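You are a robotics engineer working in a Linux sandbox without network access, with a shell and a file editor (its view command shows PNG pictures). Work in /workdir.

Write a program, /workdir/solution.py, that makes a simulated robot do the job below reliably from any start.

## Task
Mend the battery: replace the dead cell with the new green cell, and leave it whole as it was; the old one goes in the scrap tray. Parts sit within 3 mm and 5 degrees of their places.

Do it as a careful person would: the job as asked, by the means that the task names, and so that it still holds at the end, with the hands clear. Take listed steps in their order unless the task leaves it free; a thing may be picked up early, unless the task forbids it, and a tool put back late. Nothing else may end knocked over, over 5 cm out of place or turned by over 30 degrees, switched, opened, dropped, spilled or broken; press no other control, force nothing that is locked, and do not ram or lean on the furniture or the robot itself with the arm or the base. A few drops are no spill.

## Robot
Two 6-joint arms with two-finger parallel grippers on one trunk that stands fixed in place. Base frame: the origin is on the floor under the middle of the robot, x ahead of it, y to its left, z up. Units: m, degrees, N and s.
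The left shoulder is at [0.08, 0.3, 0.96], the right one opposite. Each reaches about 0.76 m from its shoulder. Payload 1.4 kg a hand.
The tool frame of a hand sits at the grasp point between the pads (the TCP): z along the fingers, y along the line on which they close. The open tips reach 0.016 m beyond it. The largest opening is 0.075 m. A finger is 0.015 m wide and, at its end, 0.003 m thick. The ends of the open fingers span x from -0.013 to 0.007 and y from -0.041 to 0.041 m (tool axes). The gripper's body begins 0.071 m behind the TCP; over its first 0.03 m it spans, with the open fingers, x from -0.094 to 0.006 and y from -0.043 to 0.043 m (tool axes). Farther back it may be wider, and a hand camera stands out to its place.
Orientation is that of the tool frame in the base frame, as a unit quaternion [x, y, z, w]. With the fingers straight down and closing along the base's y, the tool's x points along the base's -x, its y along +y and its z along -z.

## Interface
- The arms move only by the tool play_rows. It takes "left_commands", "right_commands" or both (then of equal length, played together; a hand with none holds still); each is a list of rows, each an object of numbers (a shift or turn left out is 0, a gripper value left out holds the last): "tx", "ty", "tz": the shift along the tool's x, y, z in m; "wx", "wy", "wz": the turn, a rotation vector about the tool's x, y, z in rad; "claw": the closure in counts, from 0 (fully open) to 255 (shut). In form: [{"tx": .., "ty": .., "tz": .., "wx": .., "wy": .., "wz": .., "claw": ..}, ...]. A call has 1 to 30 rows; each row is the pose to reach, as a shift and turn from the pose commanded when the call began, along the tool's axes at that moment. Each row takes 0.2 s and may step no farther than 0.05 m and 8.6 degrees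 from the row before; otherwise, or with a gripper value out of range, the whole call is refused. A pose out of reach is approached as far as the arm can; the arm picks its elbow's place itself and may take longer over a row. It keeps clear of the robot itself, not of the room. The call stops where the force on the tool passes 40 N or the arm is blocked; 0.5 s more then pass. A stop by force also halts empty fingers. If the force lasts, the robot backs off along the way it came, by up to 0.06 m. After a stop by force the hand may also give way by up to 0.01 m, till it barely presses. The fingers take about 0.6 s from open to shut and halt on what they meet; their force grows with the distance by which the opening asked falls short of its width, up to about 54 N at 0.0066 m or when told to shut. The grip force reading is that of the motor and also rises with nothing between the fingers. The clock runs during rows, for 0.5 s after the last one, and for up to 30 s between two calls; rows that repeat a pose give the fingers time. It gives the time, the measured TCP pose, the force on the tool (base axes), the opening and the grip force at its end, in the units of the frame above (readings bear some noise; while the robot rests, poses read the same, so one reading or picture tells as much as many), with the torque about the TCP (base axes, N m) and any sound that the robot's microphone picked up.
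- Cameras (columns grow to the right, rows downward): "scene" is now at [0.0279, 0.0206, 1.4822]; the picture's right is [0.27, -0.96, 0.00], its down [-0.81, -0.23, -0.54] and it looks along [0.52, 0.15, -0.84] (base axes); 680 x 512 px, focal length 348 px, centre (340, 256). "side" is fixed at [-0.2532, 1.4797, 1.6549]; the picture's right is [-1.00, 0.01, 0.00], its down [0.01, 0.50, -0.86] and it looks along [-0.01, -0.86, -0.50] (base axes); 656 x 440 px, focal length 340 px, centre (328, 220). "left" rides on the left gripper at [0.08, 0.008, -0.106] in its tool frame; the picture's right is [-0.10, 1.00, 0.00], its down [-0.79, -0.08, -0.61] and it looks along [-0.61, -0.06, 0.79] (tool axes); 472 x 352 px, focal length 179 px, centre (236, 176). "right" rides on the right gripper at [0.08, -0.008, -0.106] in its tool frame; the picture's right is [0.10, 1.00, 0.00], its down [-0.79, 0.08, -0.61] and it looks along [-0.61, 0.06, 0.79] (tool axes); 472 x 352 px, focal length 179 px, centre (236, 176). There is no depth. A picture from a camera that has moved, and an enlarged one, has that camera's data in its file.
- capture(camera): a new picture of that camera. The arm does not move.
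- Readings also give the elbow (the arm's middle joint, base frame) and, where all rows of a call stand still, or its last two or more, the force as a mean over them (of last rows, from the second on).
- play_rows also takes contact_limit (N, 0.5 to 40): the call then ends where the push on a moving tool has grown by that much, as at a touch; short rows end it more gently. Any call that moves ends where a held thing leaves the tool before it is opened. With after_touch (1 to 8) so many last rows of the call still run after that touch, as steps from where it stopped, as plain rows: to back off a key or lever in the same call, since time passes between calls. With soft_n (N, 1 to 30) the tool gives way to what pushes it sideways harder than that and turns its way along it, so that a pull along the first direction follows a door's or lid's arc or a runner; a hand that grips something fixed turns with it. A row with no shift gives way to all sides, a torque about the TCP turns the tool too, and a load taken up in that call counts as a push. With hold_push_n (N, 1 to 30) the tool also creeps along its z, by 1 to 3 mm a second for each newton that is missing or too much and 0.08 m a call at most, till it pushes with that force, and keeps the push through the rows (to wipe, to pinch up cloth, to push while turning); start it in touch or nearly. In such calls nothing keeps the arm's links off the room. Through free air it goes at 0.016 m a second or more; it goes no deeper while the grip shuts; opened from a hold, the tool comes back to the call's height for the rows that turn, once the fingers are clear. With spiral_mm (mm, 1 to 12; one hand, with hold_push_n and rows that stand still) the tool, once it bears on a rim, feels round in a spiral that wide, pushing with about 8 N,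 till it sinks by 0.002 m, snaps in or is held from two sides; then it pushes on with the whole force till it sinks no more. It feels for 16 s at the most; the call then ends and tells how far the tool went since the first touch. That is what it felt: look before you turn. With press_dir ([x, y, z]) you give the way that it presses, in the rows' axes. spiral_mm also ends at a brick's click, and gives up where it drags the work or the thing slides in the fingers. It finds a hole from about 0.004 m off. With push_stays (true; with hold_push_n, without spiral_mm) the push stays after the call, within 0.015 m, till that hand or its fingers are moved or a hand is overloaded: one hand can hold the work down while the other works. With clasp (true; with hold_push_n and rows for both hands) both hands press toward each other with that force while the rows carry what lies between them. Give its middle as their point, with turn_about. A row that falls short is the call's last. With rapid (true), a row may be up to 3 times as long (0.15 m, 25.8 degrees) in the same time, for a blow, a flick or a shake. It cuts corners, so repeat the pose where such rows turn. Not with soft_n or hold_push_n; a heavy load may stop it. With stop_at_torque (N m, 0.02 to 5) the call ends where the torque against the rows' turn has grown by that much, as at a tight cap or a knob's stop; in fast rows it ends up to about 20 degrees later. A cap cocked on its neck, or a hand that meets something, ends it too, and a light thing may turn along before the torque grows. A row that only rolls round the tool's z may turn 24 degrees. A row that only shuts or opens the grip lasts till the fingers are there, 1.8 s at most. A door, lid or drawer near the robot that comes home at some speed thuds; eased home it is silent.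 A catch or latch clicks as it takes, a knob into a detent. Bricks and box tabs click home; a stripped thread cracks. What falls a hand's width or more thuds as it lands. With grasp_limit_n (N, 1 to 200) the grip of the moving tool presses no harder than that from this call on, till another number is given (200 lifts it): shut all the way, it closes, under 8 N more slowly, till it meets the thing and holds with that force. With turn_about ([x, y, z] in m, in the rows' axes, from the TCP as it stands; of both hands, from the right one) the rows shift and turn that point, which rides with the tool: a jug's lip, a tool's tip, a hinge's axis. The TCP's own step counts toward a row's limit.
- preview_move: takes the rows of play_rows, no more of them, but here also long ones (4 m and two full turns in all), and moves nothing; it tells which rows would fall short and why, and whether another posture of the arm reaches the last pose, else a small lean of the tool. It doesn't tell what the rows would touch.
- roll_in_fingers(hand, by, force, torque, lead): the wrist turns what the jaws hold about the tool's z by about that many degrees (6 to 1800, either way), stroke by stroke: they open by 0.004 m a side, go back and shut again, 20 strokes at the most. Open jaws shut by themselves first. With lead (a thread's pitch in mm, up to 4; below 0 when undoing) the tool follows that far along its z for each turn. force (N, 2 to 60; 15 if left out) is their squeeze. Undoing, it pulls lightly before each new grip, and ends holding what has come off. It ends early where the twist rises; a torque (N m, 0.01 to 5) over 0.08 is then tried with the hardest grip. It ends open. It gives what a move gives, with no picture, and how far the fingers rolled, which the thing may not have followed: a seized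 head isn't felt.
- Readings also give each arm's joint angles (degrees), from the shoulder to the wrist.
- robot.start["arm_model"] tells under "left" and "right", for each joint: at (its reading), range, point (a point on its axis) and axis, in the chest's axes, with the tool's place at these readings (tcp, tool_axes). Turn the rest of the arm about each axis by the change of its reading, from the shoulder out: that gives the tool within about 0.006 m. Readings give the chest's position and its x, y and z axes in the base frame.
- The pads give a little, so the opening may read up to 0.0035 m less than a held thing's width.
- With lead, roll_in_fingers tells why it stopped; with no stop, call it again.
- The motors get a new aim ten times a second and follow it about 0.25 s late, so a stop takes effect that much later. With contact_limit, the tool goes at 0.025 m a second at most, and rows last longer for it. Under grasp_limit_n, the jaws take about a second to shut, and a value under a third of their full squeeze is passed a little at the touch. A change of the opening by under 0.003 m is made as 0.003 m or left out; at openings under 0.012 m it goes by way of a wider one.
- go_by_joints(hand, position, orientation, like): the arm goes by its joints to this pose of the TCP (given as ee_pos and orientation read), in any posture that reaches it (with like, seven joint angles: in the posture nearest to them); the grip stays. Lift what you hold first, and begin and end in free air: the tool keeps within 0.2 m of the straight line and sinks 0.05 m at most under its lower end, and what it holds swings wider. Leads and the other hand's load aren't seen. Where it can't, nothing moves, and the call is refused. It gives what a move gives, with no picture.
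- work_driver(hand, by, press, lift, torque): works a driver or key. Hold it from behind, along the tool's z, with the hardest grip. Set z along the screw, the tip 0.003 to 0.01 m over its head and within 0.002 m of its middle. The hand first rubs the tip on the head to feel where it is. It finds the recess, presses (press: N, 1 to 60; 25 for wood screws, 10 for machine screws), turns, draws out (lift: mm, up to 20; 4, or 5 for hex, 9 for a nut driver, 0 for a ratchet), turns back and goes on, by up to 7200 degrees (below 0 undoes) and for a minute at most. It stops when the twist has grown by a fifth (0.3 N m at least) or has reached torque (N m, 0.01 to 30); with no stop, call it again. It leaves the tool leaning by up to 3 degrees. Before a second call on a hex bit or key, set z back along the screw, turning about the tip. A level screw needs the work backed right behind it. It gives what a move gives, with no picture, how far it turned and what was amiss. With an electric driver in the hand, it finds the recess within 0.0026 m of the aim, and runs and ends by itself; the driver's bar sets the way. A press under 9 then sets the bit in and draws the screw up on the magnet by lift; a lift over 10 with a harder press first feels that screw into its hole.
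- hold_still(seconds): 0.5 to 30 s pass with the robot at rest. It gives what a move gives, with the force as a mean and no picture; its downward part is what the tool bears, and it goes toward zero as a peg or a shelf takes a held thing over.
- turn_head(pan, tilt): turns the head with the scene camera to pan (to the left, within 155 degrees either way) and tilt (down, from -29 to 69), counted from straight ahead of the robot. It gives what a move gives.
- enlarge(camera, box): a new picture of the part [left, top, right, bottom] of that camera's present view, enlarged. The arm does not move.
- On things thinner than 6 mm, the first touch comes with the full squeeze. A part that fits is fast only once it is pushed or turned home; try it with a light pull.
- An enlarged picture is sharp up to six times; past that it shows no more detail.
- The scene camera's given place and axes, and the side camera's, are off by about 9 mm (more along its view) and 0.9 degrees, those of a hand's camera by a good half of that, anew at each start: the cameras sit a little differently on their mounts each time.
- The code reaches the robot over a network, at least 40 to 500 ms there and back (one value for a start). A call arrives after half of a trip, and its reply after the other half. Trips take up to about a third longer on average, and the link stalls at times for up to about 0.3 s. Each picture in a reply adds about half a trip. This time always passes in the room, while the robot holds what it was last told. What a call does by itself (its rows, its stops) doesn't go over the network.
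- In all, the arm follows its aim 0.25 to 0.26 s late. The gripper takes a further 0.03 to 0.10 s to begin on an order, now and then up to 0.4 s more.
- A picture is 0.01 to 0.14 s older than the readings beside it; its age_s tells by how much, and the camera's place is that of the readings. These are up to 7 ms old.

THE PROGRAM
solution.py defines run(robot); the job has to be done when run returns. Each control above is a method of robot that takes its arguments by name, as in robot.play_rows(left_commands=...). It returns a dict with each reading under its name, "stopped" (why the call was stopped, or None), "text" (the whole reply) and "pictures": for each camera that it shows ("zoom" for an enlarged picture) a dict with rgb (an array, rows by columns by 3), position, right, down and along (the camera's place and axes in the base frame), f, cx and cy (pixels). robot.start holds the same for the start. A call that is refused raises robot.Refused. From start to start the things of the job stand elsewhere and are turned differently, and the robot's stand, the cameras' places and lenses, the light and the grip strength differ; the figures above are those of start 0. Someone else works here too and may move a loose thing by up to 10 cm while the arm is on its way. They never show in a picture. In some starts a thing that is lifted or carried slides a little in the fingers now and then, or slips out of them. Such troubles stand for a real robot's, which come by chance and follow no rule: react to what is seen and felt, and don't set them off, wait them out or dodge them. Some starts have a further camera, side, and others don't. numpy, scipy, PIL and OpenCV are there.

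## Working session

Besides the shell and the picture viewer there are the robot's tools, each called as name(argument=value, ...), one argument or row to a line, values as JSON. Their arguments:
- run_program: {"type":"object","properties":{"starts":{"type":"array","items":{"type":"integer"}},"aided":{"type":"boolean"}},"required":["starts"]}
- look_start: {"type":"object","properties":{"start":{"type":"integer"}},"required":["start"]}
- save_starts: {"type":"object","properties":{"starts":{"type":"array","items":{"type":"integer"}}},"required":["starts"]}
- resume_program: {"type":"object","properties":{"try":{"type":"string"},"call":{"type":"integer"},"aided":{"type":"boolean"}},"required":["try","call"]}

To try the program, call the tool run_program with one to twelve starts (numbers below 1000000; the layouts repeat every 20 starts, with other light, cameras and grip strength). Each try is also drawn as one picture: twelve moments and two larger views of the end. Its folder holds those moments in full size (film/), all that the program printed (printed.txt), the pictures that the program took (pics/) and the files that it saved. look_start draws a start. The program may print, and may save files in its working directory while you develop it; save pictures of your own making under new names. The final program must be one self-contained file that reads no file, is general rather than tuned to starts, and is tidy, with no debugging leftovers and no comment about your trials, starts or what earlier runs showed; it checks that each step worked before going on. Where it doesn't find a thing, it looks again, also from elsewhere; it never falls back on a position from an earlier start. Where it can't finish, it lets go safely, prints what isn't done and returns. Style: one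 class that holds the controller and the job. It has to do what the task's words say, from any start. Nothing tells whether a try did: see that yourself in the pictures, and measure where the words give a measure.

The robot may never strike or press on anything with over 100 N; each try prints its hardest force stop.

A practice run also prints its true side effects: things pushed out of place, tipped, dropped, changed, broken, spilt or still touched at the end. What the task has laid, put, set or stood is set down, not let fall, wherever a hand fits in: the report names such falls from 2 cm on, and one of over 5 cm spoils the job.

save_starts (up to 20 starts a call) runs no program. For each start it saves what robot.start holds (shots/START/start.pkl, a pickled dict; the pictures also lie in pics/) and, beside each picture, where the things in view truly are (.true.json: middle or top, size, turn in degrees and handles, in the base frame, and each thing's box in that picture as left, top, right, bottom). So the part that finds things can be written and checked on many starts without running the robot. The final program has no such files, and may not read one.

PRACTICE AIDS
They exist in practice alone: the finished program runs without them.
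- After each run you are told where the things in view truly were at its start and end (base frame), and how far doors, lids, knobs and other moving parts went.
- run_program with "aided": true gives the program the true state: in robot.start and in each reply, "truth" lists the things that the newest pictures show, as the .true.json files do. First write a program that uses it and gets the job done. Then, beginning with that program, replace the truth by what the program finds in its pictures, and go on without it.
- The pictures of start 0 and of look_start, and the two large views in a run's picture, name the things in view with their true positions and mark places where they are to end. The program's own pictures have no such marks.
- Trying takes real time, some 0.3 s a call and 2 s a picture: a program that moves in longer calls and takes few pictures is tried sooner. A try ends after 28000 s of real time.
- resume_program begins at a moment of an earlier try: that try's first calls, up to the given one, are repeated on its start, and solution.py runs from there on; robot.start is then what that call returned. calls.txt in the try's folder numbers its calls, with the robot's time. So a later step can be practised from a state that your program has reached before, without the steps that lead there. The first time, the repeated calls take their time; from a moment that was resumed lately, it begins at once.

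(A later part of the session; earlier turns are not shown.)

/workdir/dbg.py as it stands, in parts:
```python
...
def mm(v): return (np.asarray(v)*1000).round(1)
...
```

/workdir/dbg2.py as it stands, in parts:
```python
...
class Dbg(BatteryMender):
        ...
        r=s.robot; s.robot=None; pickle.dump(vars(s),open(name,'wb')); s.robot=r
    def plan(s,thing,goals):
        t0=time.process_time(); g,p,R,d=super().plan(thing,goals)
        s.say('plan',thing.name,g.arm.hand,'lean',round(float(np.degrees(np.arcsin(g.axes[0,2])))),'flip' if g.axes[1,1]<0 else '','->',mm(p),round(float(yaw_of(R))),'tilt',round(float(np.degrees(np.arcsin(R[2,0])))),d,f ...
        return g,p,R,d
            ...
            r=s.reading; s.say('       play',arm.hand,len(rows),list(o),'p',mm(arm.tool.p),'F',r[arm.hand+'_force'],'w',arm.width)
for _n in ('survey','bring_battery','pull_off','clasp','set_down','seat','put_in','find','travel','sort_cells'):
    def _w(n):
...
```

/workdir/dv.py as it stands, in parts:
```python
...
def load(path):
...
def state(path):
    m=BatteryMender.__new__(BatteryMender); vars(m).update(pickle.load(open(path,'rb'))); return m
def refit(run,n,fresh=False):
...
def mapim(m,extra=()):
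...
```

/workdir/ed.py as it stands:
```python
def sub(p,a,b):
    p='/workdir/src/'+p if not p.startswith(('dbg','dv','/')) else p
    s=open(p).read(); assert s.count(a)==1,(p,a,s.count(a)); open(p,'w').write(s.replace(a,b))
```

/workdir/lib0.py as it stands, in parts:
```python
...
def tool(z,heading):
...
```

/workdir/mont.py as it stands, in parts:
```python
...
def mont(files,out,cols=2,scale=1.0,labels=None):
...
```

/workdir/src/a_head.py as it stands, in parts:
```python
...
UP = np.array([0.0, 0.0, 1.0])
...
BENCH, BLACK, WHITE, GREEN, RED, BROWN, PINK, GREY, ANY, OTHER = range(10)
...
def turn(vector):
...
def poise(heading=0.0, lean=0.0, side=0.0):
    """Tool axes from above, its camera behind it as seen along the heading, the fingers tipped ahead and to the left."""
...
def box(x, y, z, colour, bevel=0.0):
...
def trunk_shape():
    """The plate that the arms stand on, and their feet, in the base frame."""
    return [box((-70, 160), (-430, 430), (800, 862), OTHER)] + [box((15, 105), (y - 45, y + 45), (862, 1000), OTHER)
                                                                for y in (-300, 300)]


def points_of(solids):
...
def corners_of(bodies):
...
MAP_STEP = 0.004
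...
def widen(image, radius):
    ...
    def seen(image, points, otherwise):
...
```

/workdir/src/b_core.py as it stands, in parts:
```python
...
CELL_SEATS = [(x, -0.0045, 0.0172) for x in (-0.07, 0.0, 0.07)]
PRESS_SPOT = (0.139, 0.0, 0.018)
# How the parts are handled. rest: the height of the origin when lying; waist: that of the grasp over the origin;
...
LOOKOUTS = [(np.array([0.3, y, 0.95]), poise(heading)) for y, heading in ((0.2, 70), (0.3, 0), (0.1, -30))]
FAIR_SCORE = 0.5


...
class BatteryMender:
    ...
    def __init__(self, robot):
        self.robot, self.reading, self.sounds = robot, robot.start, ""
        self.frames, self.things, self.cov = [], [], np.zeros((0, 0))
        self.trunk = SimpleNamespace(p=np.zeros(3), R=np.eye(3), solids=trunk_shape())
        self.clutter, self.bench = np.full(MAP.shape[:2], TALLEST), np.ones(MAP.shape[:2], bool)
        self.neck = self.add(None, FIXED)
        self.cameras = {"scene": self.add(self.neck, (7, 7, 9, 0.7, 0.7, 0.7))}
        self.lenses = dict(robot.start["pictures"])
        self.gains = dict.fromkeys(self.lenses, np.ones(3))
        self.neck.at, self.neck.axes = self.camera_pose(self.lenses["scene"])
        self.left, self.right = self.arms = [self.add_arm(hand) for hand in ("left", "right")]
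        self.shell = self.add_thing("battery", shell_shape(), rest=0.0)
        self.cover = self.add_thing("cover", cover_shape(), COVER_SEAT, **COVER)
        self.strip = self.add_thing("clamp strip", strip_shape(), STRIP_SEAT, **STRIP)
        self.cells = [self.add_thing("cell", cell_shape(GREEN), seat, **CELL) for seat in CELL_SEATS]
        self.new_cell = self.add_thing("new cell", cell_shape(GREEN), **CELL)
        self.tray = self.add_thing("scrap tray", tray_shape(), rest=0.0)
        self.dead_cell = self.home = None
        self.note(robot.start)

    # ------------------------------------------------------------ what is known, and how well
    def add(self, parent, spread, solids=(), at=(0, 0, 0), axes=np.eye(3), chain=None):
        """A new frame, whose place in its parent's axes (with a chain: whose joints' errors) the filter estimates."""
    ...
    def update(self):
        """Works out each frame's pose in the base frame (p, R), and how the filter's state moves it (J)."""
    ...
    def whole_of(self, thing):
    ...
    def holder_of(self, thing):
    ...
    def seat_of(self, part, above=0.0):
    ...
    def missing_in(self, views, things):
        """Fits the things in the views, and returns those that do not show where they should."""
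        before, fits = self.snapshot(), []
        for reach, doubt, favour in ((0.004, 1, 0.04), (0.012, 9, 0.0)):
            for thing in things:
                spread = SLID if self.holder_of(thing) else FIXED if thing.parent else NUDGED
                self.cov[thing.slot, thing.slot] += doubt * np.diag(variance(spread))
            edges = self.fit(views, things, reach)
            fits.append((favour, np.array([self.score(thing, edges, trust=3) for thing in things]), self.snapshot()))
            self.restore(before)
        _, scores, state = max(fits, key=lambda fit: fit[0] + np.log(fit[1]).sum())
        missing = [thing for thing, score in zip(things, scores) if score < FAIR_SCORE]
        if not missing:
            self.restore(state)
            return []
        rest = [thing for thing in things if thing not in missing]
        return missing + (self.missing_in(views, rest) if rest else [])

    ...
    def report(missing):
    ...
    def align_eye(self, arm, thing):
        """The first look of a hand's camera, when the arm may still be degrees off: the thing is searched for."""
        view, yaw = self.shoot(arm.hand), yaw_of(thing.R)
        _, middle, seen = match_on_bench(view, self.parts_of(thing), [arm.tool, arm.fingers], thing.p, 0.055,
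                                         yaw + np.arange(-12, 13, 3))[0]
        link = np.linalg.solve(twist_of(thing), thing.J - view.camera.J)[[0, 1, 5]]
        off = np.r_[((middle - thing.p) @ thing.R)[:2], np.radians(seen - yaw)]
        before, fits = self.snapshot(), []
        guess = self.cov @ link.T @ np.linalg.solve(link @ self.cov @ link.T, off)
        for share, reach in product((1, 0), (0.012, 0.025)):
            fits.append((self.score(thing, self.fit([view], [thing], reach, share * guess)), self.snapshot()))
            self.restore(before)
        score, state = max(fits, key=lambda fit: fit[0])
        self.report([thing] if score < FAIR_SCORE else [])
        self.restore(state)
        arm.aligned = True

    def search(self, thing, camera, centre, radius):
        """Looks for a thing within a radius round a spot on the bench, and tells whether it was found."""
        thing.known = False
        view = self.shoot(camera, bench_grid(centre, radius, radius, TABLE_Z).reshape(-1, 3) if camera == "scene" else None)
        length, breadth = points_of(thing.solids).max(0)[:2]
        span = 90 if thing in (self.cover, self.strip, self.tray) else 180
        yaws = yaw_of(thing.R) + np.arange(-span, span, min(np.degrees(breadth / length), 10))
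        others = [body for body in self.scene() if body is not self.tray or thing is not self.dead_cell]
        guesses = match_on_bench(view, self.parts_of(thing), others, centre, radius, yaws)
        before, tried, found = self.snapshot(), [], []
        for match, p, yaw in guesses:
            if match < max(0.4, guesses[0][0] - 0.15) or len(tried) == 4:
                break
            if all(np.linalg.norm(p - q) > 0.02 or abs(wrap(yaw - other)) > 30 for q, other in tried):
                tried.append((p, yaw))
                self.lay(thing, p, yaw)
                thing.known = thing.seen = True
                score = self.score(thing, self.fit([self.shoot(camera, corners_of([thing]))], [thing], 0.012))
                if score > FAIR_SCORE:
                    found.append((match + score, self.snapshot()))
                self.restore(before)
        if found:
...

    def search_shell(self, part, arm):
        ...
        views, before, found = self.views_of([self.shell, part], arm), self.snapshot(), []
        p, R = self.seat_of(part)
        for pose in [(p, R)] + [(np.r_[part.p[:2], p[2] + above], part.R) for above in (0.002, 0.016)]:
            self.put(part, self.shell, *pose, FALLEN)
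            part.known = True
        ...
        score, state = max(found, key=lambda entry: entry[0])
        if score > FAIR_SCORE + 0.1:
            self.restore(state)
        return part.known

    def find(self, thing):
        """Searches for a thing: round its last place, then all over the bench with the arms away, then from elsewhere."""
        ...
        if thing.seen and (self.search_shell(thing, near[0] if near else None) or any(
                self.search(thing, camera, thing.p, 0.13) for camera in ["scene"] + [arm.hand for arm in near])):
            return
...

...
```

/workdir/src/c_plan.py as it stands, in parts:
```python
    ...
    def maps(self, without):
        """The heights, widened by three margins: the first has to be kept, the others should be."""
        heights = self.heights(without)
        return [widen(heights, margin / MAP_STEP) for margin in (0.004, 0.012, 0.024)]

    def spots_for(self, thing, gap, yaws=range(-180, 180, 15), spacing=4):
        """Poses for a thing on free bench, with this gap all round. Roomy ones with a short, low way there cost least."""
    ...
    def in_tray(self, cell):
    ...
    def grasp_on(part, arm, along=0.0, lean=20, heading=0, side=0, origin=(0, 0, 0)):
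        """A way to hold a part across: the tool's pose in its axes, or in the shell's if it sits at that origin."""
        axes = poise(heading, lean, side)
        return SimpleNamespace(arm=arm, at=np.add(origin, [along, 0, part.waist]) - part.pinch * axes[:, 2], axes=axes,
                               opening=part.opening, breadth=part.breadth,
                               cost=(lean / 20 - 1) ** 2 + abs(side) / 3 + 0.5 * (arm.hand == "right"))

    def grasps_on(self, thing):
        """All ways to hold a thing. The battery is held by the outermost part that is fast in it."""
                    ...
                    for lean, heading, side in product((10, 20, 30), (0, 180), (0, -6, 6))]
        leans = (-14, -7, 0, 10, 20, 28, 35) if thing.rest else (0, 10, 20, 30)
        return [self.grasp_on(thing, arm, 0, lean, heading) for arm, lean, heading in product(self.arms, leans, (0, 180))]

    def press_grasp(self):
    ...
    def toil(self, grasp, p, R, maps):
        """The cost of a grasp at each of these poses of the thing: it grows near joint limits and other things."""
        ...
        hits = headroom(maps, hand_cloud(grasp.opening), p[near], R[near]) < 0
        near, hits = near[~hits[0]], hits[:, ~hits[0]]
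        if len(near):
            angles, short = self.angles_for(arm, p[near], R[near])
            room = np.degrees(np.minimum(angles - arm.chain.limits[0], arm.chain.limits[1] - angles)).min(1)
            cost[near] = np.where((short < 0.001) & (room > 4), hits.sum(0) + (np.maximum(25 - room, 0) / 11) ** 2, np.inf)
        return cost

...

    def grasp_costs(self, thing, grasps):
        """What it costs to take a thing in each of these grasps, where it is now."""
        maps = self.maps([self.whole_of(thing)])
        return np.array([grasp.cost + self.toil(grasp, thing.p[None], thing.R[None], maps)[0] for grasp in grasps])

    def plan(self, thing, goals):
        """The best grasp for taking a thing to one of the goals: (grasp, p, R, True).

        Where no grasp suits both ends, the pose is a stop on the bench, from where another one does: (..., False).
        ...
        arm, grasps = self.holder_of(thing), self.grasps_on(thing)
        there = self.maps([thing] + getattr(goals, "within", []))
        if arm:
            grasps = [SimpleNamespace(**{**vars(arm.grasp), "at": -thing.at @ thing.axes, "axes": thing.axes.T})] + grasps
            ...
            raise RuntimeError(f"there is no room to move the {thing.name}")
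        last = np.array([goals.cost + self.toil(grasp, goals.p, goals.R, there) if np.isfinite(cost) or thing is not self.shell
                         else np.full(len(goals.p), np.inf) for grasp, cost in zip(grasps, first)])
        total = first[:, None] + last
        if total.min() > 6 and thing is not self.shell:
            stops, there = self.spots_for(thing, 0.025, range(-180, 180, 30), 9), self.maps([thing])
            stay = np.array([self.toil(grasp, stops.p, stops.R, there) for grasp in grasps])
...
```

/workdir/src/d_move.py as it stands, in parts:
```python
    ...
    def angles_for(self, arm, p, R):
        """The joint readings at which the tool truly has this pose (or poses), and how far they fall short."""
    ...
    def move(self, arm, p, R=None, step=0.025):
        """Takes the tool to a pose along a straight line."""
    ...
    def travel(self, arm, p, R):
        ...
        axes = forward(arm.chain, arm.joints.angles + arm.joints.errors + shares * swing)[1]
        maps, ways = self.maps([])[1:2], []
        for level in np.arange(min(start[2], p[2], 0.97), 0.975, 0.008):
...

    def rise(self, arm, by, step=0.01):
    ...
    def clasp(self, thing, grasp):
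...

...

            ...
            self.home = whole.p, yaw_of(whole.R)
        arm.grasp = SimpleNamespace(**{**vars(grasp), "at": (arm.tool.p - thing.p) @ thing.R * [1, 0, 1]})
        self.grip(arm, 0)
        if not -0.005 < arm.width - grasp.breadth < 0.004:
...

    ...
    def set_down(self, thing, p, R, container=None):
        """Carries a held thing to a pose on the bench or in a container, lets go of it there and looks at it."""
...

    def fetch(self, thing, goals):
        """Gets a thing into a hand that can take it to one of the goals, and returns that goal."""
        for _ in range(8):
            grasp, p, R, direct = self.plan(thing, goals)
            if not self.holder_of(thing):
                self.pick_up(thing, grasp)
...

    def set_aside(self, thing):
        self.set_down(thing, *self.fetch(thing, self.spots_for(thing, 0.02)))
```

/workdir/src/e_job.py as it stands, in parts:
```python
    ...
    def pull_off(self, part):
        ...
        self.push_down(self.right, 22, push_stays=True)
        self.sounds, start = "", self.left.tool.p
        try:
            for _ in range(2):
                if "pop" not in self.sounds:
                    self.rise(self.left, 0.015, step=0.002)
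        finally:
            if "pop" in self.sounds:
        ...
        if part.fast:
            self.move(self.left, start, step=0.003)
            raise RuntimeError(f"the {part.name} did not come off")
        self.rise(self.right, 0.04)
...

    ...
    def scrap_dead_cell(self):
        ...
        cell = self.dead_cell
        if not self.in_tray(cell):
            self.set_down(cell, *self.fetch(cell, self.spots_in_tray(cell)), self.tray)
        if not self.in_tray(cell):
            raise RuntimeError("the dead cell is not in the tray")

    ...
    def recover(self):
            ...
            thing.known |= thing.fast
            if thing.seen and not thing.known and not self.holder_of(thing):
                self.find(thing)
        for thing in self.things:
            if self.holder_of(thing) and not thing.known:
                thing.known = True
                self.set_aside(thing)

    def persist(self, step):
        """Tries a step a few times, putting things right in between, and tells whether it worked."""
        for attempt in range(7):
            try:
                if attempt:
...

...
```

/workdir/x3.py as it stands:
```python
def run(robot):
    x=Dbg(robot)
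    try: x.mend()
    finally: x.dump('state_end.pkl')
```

```bash
cd /workdir && python - <<'E'
from ed import sub
sub('a_head.py',"box((-70, 160), (-430, 430), (800, 862), OTHER)] + [box((15, 105), (y - 45, y + 45), (862, 1000), OTHER)","box((-70, 168), (-430, 430), (800, 874), OTHER)] + [box((15, 105), (y - 45, y + 45), (874, 1000), OTHER)")
# planning
sub('c_plan.py','''        """The heights, widened by three margins: the first has to be kept, the others should be."""
        heights = self.heights(without)
        return [widen(heights, margin / MAP_STEP) for margin in (0.004, 0.012, 0.024)]
''','''        """The heights, widened by each of the margins."""
        heights = self.heights(without)
        return [widen(heights, margin / MAP_STEP) for margin in MARGINS]
''')
sub('b_core.py',"FAIR_SCORE = 0.5\n","""# Margins round other things in m, and what it costs a hand to come within each.
MARGINS = {0.0: np.inf, 0.004: 10, 0.012: 1, 0.024: 1}
# Shares of a thing's outline that have to be found for it to count as seen, and as clearly seen.
FAIR_SCORE, GOOD_SCORE = 0.5, 0.65
""")
sub('c_plan.py',"""        near, hits = near[~hits[0]], hits[:, ~hits[0]]
        if len(near):
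            angles, short = self.angles_for(arm, p[near], R[near])
            room = np.degrees(np.minimum(angles - arm.chain.limits[0], arm.chain.limits[1] - angles)).min(1)
            cost[near] = np.where((short < 0.001) & (room > 4), hits.sum(0) + (np.maximum(25 - room, 0) / 11) ** 2, np.inf)
""","""        near, tight = near[~hits[0]], np.where(hits.T, list(MARGINS.values()), 0).sum(1)[~hits[0]]
        if len(near):
            angles, short = self.angles_for(arm, p[near], R[near])
            room = np.degrees(np.minimum(angles - arm.chain.limits[0], arm.chain.limits[1] - angles)).min(1)
            cost[near] = np.where((short < 0.001) & (room > 4), tight + (np.maximum(25 - room, 0) / 11) ** 2, np.inf)
""")
sub('d_move.py',"maps, ways = self.maps([])[1:2], []","maps, ways = [widen(self.heights(), 0.012 / MAP_STEP)], []")
sub('c_plan.py','''        """A way to hold a part across: the tool's pose in its axes, or in the shell's if it sits at that origin."""
        axes = poise(heading, lean, side)
        return SimpleNamespace(arm=arm, at=np.add(origin, [along, 0, part.waist]) - part.pinch * axes[:, 2], axes=axes,
                               opening=part.opening, breadth=part.breadth,
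                               cost=(lean / 20 - 1) ** 2 + abs(side) / 3 + 0.5 * (arm.hand == "right"))
''','''        """A way to hold a part: the tool's pose in its axes, or in the shell's if it sits at that origin.

        A rough grasp, off the middle or by the ends, will do for moving the part but not for fitting it.
        """
        axes, endwise = poise(heading, lean, side), heading % 180 == 90
        opening, breadth = (0.075, np.ptp(points_of(part.solids)[:, 0])) if endwise else (part.opening, part.breadth)
        rough = endwise or along != 0
        return SimpleNamespace(arm=arm, at=np.add(origin, [along, 0, part.waist]) - part.pinch * axes[:, 2], axes=axes,
                               opening=opening, breadth=breadth, rough=rough,
                               cost=(lean / 20 - 1) ** 2 + abs(side) / 3 + 0.5 * (arm.hand == "right") + 4 * rough)
''')
sub('c_plan.py','''        leans = (-14, -7, 0, 10, 20, 28, 35) if thing.rest else (0, 10, 20, 30)
        return [self.grasp_on(thing, arm, 0, lean, heading) for arm, lean, heading in product(self.arms, leans, (0, 180))]
''','''        if thing.pull:
            ways = [*product([0], (0, 10, 20, 30), (0, 180)), *product((-thing.pull[0], thing.pull[0]), (0, 20), (0, 180))]
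        else:
            ways = [*product([0], (-14, -7, 0, 10, 20, 28, 35), (0, 180)),
                    *product([0], () if thing.parent is self.shell else (-15, 0, 20), (-90, 90))]
        return [self.grasp_on(thing, arm, *way) for arm in self.arms for way in ways]
''')
sub('c_plan.py','''    def grasp_costs(self, thing, grasps):
        """What it costs to take a thing in each of these grasps, where it is now."""
        maps = self.maps([self.whole_of(thing)])
''','''    def grasp_costs(self, thing, grasps, without=()):
        """What it costs to take a thing in each of these grasps, where it is now."""
        maps = self.maps([self.whole_of(thing), *without])
''')
sub('c_plan.py','''    def plan(self, thing, goals):
        """The best grasp for taking a thing to one of the goals: (grasp, p, R, True).
''','''    def plan(self, thing, goals, seating):
        """The best grasp for taking a thing to one of the goals, which may be its seat: (grasp, p, R, True).
''')
sub('c_plan.py','''        there = self.maps([thing] + getattr(goals, "within", []))
''','''        there = self.maps([thing, self.shell] if seating else [thing])
''')
sub('c_plan.py','''        last = np.array([goals.cost + self.toil(grasp, goals.p, goals.R, there) if np.isfinite(cost) or thing is not self.shell
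                         else np.full(len(goals.p), np.inf) for grasp, cost in zip(grasps, first)])
        total = first[:, None] + last
        if total.min() > 6 and thing is not self.shell:
''','''        regrip = thing is not self.shell
        last = np.array([np.full(len(goals.p), np.inf) if seating and grasp.rough or np.isinf(cost) and not regrip
                         else goals.cost + self.toil(grasp, goals.p, goals.R, there) for grasp, cost in zip(grasps, first)])
        total = first[:, None] + last
        if regrip and total.min() > first.min() + 6:
''')
sub('d_move.py','''    def fetch(self, thing, goals):
        """Gets a thing into a hand that can take it to one of the goals, and returns that goal."""
        for _ in range(8):
            grasp, p, R, direct = self.plan(thing, goals)
''','''    def fetch(self, thing, goals, seating=False):
        """Gets a thing into a hand that can take it to one of the goals, and returns that goal."""
        for _ in range(8):
            grasp, p, R, direct = self.plan(thing, goals, seating)
''')
sub('d_move.py','''        self.set_down(thing, *self.fetch(thing, self.spots_for(thing, 0.02)))
''','''        spots = self.spots_for(thing, 0.02, range(-180, 180, 30), 8) if thing.rest else self.spots_for(thing, 0.02)
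        self.set_down(thing, *self.fetch(thing, spots))

    def make_room(self, thing):
        """Moves the loose parts that keep the fingers from a thing."""
        grasps = self.grasps_on(thing)
        for other in (self.strip, self.cover):
            if other is not thing and other.parent is None and not self.holder_of(thing) and (
                    self.grasp_costs(thing, grasps, [other]).min() + 8 < self.grasp_costs(thing, grasps).min()):
                self.set_aside(other)
''')
sub('d_move.py','''        arm.grasp = SimpleNamespace(**{**vars(grasp), "at": (arm.tool.p - thing.p) @ thing.R * [1, 0, 1]})
''','''        at = np.where(np.abs(grasp.axes[:, 1]) > 0.5, 0, (arm.tool.p - thing.p) @ thing.R)
        arm.grasp = SimpleNamespace(**{**vars(grasp), "at": at})
''')
sub('e_job.py','''            p, R = self.seat_of(part)
            self.fetch(part, SimpleNamespace(p=p[None], R=R[None], cost=np.zeros(1), within=[self.shell]))
''','''            self.make_room(part)
            p, R = self.seat_of(part)
            self.fetch(part, SimpleNamespace(p=p[None], R=R[None], cost=np.zeros(1)), seating=True)
''')
sub('e_job.py','''        if not self.in_tray(cell):
            self.set_down(cell''','''        if not self.in_tray(cell):
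            self.make_room(cell)
            self.set_down(cell''')
sub('e_job.py','''            if self.holder_of(thing) and not thing.known:
                thing.known = True
                self.set_aside(thing)
''','''            if self.holder_of(thing) and not thing.known:
                thing.known = True
                self.set_aside(thing)
''')
# lenience after false alarms
sub('b_core.py',"        self.dead_cell = self.home = None\n","        self.dead_cell = self.home = None\n        self.least_score = FAIR_SCORE\n")
sub('b_core.py',"if score < FAIR_SCORE]\n        if not missing","if score < self.least_score]\n        if not missing")
sub('b_core.py',"self.report([thing] if score < FAIR_SCORE else [])","self.report([thing] if score < self.least_score else [])")
sub('e_job.py','''            if thing.seen and not thing.known and not self.holder_of(thing):
                self.find(thing)
''','''            if thing.seen and not thing.known and not self.holder_of(thing):
                expected = corners_of([thing])
                self.find(thing)
                if np.abs(corners_of([thing]) - expected).max() < 0.004:
                    self.least_score = max(self.least_score - 0.1, 0.25)  # It was only hard to see.
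''')
sub('e_job.py','''        for attempt in range(7):
''','''        self.least_score = FAIR_SCORE
        for attempt in range(7):
''')
sub('b_core.py','def search(self, thing, camera, centre, radius):','def search(self, thing, camera, centre, radius, least=FAIR_SCORE):')
sub('b_core.py','''                if score > FAIR_SCORE:
                    found''','''                if score > least:
                    found''')
sub('b_core.py',"        if score > FAIR_SCORE + 0.1:\n","        if score > GOOD_SCORE:\n")
sub('b_core.py','self.search(thing, camera, thing.p, 0.13) for camera','self.search(thing, camera, thing.p, 0.13, GOOD_SCORE) for camera')
# peel
sub('e_job.py','''        self.sounds, start = "", self.left.tool.p
        try:
            for _ in range(2):
                if "pop" not in self.sounds:
                    self.rise(self.left, 0.015, step=0.002)
''','''        self.sounds, p, R = "", self.left.tool.p, self.left.tool.R
        try:
            for stroke in (1, 2):
                if "pop" not in self.sounds:
                    peel = turn(-np.radians(3 * stroke) * self.shell.R[:, 1])
                    self.move(self.left, self.left.tool.p + 0.015 * UP, peel @ R, step=0.002)
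''')
sub('e_job.py',"            self.move(self.left, start, step=0.003)\n","            self.move(self.left, p, R, step=0.003)\n")
sub('b_core.py',"PRESS_SPOT = (0.139, 0.0, 0.018)","PRESS_SPOT = (0.137, 0.0, 0.018)")
sub('dbg2.py',"def plan(s,thing,goals):\n        t0=time.process_time(); g,p,R,d=super().plan(thing,goals)","def plan(s,thing,goals,seating):\n        t0=time.process_time(); g,p,R,d=super().plan(thing,goals,seating)")
sub('dbg2.py',"'flip' if g.axes[1,1]<0 else '',","'flip' if g.axes[1,1]<0 else '','rough' if g.rough else '',")
sub('dbg2.py',"'travel','sort_cells')","'travel','sort_cells','set_aside')")
sub('dv.py',"vars(m).update(pickle.load(open(path,'rb'))); return m","vars(m).update(pickle.load(open(path,'rb'))); m.trunk.solids=trunk_shape(); m.least_score=0.5; return m")
E
cat t12.py
cat > t16.py <<'E'
from dv import *
def show(g): return (g.arm.hand,round(float(np.degrees(np.arcsin(np.hypot(*g.axes[:2,2]))))),g.rough,mm(g.at).tolist())
m=state('runs/020_start17/state_end.pkl'); c=m.new_cell
G=m.grasps_on(c); k=m.grasp_costs(c,G); print(k.round(1))
for o in (m.cover,m.strip): print(o.name,m.grasp_costs(c,G,[o]).min(), m.grasp_costs(o,m.grasps_on(o)).round(1))
ex=[(c,c.p,c.R,(255,255,255))]
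t=time.time(); g,p,R,d=m.plan(m.cover,m.spots_for(m.cover,0.02),False); print(show(g),mm(p),d,time.time()-t); ex.append((m.cover,p,R,(255,0,255)))
a=mapim(m,ex)
m=state('runs/020_start14/state.pkl'); c=m.new_cell
G=m.grasps_on(c); k=m.grasp_costs(c,G); print(k.round(1))
t=time.time(); g,p,R,d=m.plan(c,m.spots_for(c,0.02,range(-180,180,30),8),False); print(show(g),mm(p),d,time.time()-t)
b=mapim(m,[(c,c.p,c.R,(255,255,255)),(c,p,R,(255,0,255))])
mont([a,b],'v/a.png',2)
E
python t16.py
```

```text
from dv import *
def desc(g,p,R,d): return f"{g.arm.hand[0]} lean {np.degrees(np.arcsin(g.axes[0,2])):.0f}{' flip' if g.axes[1,1]<0 else ''} -> {p[:2].round(2)} {yaw_of(R):.0f} tilt {np.degrees(np.arcsin(R[2,0])):.0f} {d}"
ims=[];labs=[]
for run in sys.argv[1:]:
    m=state(run+'/state.pkl'); t0=time.time(); ex=[]; base=None; print('==',run)
    if not m.tray.known: continue
    m.home=(m.shell.p,yaw_of(m.shell.R))
    m0=state(run+'/state.pkl')
    for t in m.things: t.known=t.seen=True
    m.clutter[:]=np.where((m.clutter>0.02)&(MAP[...,0]<0.185)&(MAP[...,1]<0.4),0.016,m.clutter)
    m.bench=m0.bench=shadow_of(MAP[m.bench_top()])
    for a in m.arms: a.chain.limits[0,2]=np.radians(28)
    try:
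        c=m.new_cell; k=m.grasp_costs(c,m.grasps_on(c)).min(); print(' cell cost',k.round(1))
        if k>2: r=m.plan(c,m.spots_for(c,0.02)); print('  aside',desc(*r)); m.lay(c,r[1],yaw_of(r[2])); ex.append((c,r[1],r[2],(0,140,0)))
        sp=m.work_spots(); here=m.work_cost(m.shell.p[None],m.shell.R[None])[0]+m.parking_cost(m.shell.p,m.shell.R); print(' here',round(here,1),'best',sp.cost.round(1))
        if not here<sp.cost.min(initial=np.inf)+3:
            r=m.plan(m.shell,sp); print(' battery',desc(*r)); m.lay(m.shell,r[1],yaw_of(r[2])); ex.append((m.shell,r[1],r[2],(0,0,0))); print('  work cost',m.work_cost(m.shell.p[None],m.shell.R[None]).round(1))
        for part,c in ((m.cover,(255,0,255)),(m.strip,(255,255,255))):
            g=m.grasp_on(part,m.left,*part.pull); m.left.grasp=g; T=(part.p+part.R@g.at+0.05*UP,part.R@g.axes)
            part.parent=m.left.tool; part.at=-g.at@g.axes; part.axes=g.axes.T; part.p=part.p+0.05*UP; part.fast=False; part.known=True
            r=m.plan(part,m.spots_for(part,0.02)); print(' ',part.name,desc(*r)); m.lay(part,r[1],yaw_of(r[2])); ex.append((part,r[1],r[2],c))
        D=m.dead_cell=m.cells[1]; m.new_cell.seat=D.seat
        for i in range(3):
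            r=m.plan(D,m.spots_in_tray(D)); print('  dead',desc(*r)); m.lay(D,r[1],yaw_of(r[2])); D.known=True; ex.append((D,r[1],r[2],(120,60,0)))
            if r[3]: break
        for part in (m.new_cell,m.strip,m.cover):
            for i in range(3):
                p,R=m.seat_of(part); r=m.plan(part,SimpleNamespace(p=p[None],R=R[None],cost=np.zeros(1),within=[m.shell])); print('  in',part.name,desc(*r))
                if r[3]: m.put(part,m.shell,p,R,SEATED); part.fast=True; break
                m.lay(part,r[1],yaw_of(r[2])); ex.append((part,r[1],r[2],(0,140,0)))
        m.fetch=lambda t,g:print('  home',m.home[0][:2].round(3),round(m.home[1]),desc(*m.plan(t,g)),g.cost.min().round(1)) or (); m.set_down=lambda *a:0; m.put_battery_back(); print(f'{time.time()-t0:.0f}s')
    except RuntimeError as e: print('  FAIL',e)
    ims.append(mapim(m0,ex)); labs.append(run[-7:])
mont(ims,'v/a.png',4,0.75,labs)
[inf inf inf inf inf inf inf inf inf inf inf inf inf inf inf inf inf  7. inf 16. inf inf inf inf inf inf inf inf inf inf inf inf inf inf inf inf inf inf inf inf]
cover 6.0 [inf inf inf inf inf inf inf inf inf inf inf inf 5.  5.  4.1 4.  inf inf inf inf inf inf inf inf inf inf inf inf inf inf inf inf]
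clamp strip 7.0 [ 2.   inf  2.2  inf  1.   inf  1.2  inf  7.   inf  5.   inf 17.2  inf  5.   inf  inf  inf  inf  inf  inf  inf  inf  inf  inf  inf  inf  inf  inf  inf  inf  inf]
('left', 20, True, [58.6, 0.0, 24.8]) [446. 274. 740.] True 1.0750179290771484
[inf 4.9 inf inf inf inf inf inf inf inf inf inf inf inf inf inf inf inf inf inf inf inf inf inf inf inf inf inf inf inf inf inf inf inf inf inf inf inf inf inf]
('left', 14, False, [-2.9, 0.0, 11.6]) [366.  194.  749.2] True 7.258035182952881
```

View /workdir/v/a.png

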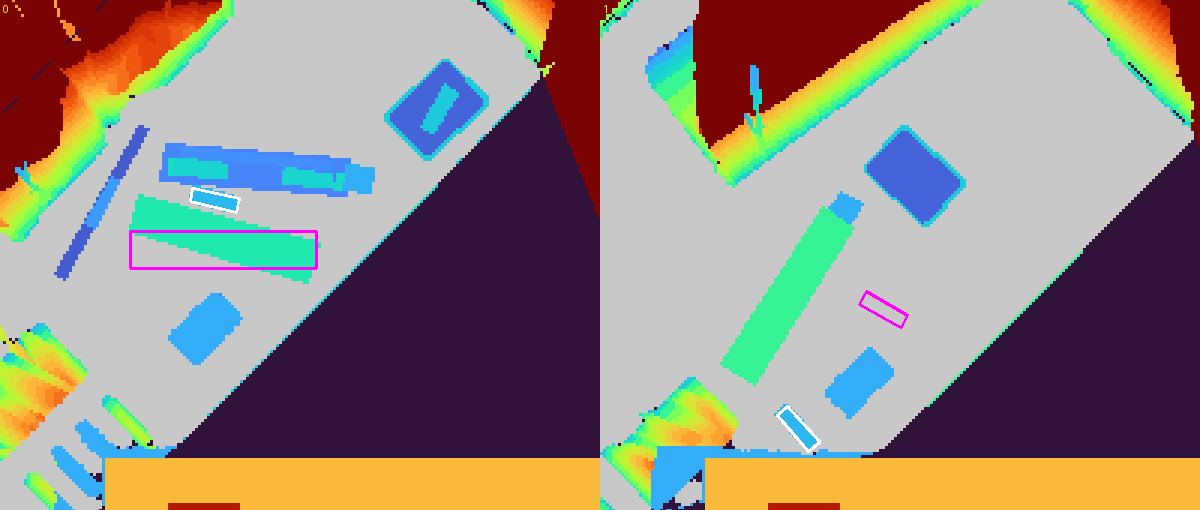

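```bash
cd /workdir && python - <<'E'
from ed import sub
sub('c_plan.py','''            ways = [*product([0], (-14, -7, 0, 10, 20, 28, 35), (0, 180)),
                    *product([0], () if thing.parent is self.shell else (-15, 0, 20), (-90, 90))]
''','''            ways = [*product([0], (-14, -7, 0, 10, 20, 28, 35), (0, 180))]
            if thing.parent is not self.shell:
                ways += [*product([0], (-14, 0, 20), (-90, 90)), *product([0], (-14, 0, 20), (0, 180), (-12, 12))]
''')
sub('c_plan.py',"        rough = endwise or along != 0\n","        rough = endwise or along != 0 or side != 0\n")
sub('c_plan.py',"A rough grasp, off the middle or by the ends, will do","A rough grasp (by the ends, off the middle or aslant) will do")
sub('c_plan.py',"""cost=(lean / 20 - 1) ** 2 + abs(side) / 3 + 0.5 * (arm.hand == "right") + 4 * rough)""","""cost=(lean / 20 - 1) ** 2 + 0.5 * (arm.hand == "right") + 3 * rough)""")
sub('d_move.py','''        at = np.where(np.abs(grasp.axes[:, 1]) > 0.5, 0, (arm.tool.p - thing.p) @ thing.R)
        arm.grasp = SimpleNamespace(**{**vars(grasp), "at": at})
''','''        off = (((arm.tool.p - thing.p) @ thing.R - grasp.at) @ grasp.axes) * [1, 0, 1]
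        arm.grasp = SimpleNamespace(**{**vars(grasp), "at": grasp.at + grasp.axes @ off})
''')
E
python t16.py; ./mk.sh x3.py
```

```text
[inf inf inf inf inf inf inf inf inf inf inf inf inf inf inf inf inf  6. inf 15. inf inf inf inf inf inf inf inf inf inf inf inf inf inf inf inf inf inf inf inf inf inf inf inf inf inf inf inf inf
 inf inf inf inf inf inf inf inf inf inf inf inf inf inf inf]
cover 5.0 [inf inf inf inf inf inf inf inf inf inf inf inf 4.  4.  3.1 3.  inf inf inf inf inf inf inf inf inf inf inf inf inf inf inf inf]
clamp strip 6.0 [ 2.   inf  2.2  inf  1.   inf  1.2  inf  6.   inf  4.   inf 16.2  inf  4.   inf  inf  inf  inf  inf  inf  inf  inf  inf  inf  inf  inf  inf  inf  inf  inf  inf]
('left', 20, True, [58.6, 0.0, 24.8]) [446. 274. 740.] True 1.2090914249420166
[inf 4.9 inf inf inf inf inf inf inf inf inf inf inf inf inf inf inf inf inf inf inf inf inf inf inf inf inf inf inf inf inf inf inf inf inf inf inf inf inf inf inf inf inf inf inf inf inf inf inf
 inf inf inf inf inf inf inf inf inf inf inf inf inf inf inf]
('left', 14, False, [-2.9, 0.0, 11.6]) [366.  194.  749.2] True 10.387614965438843
```

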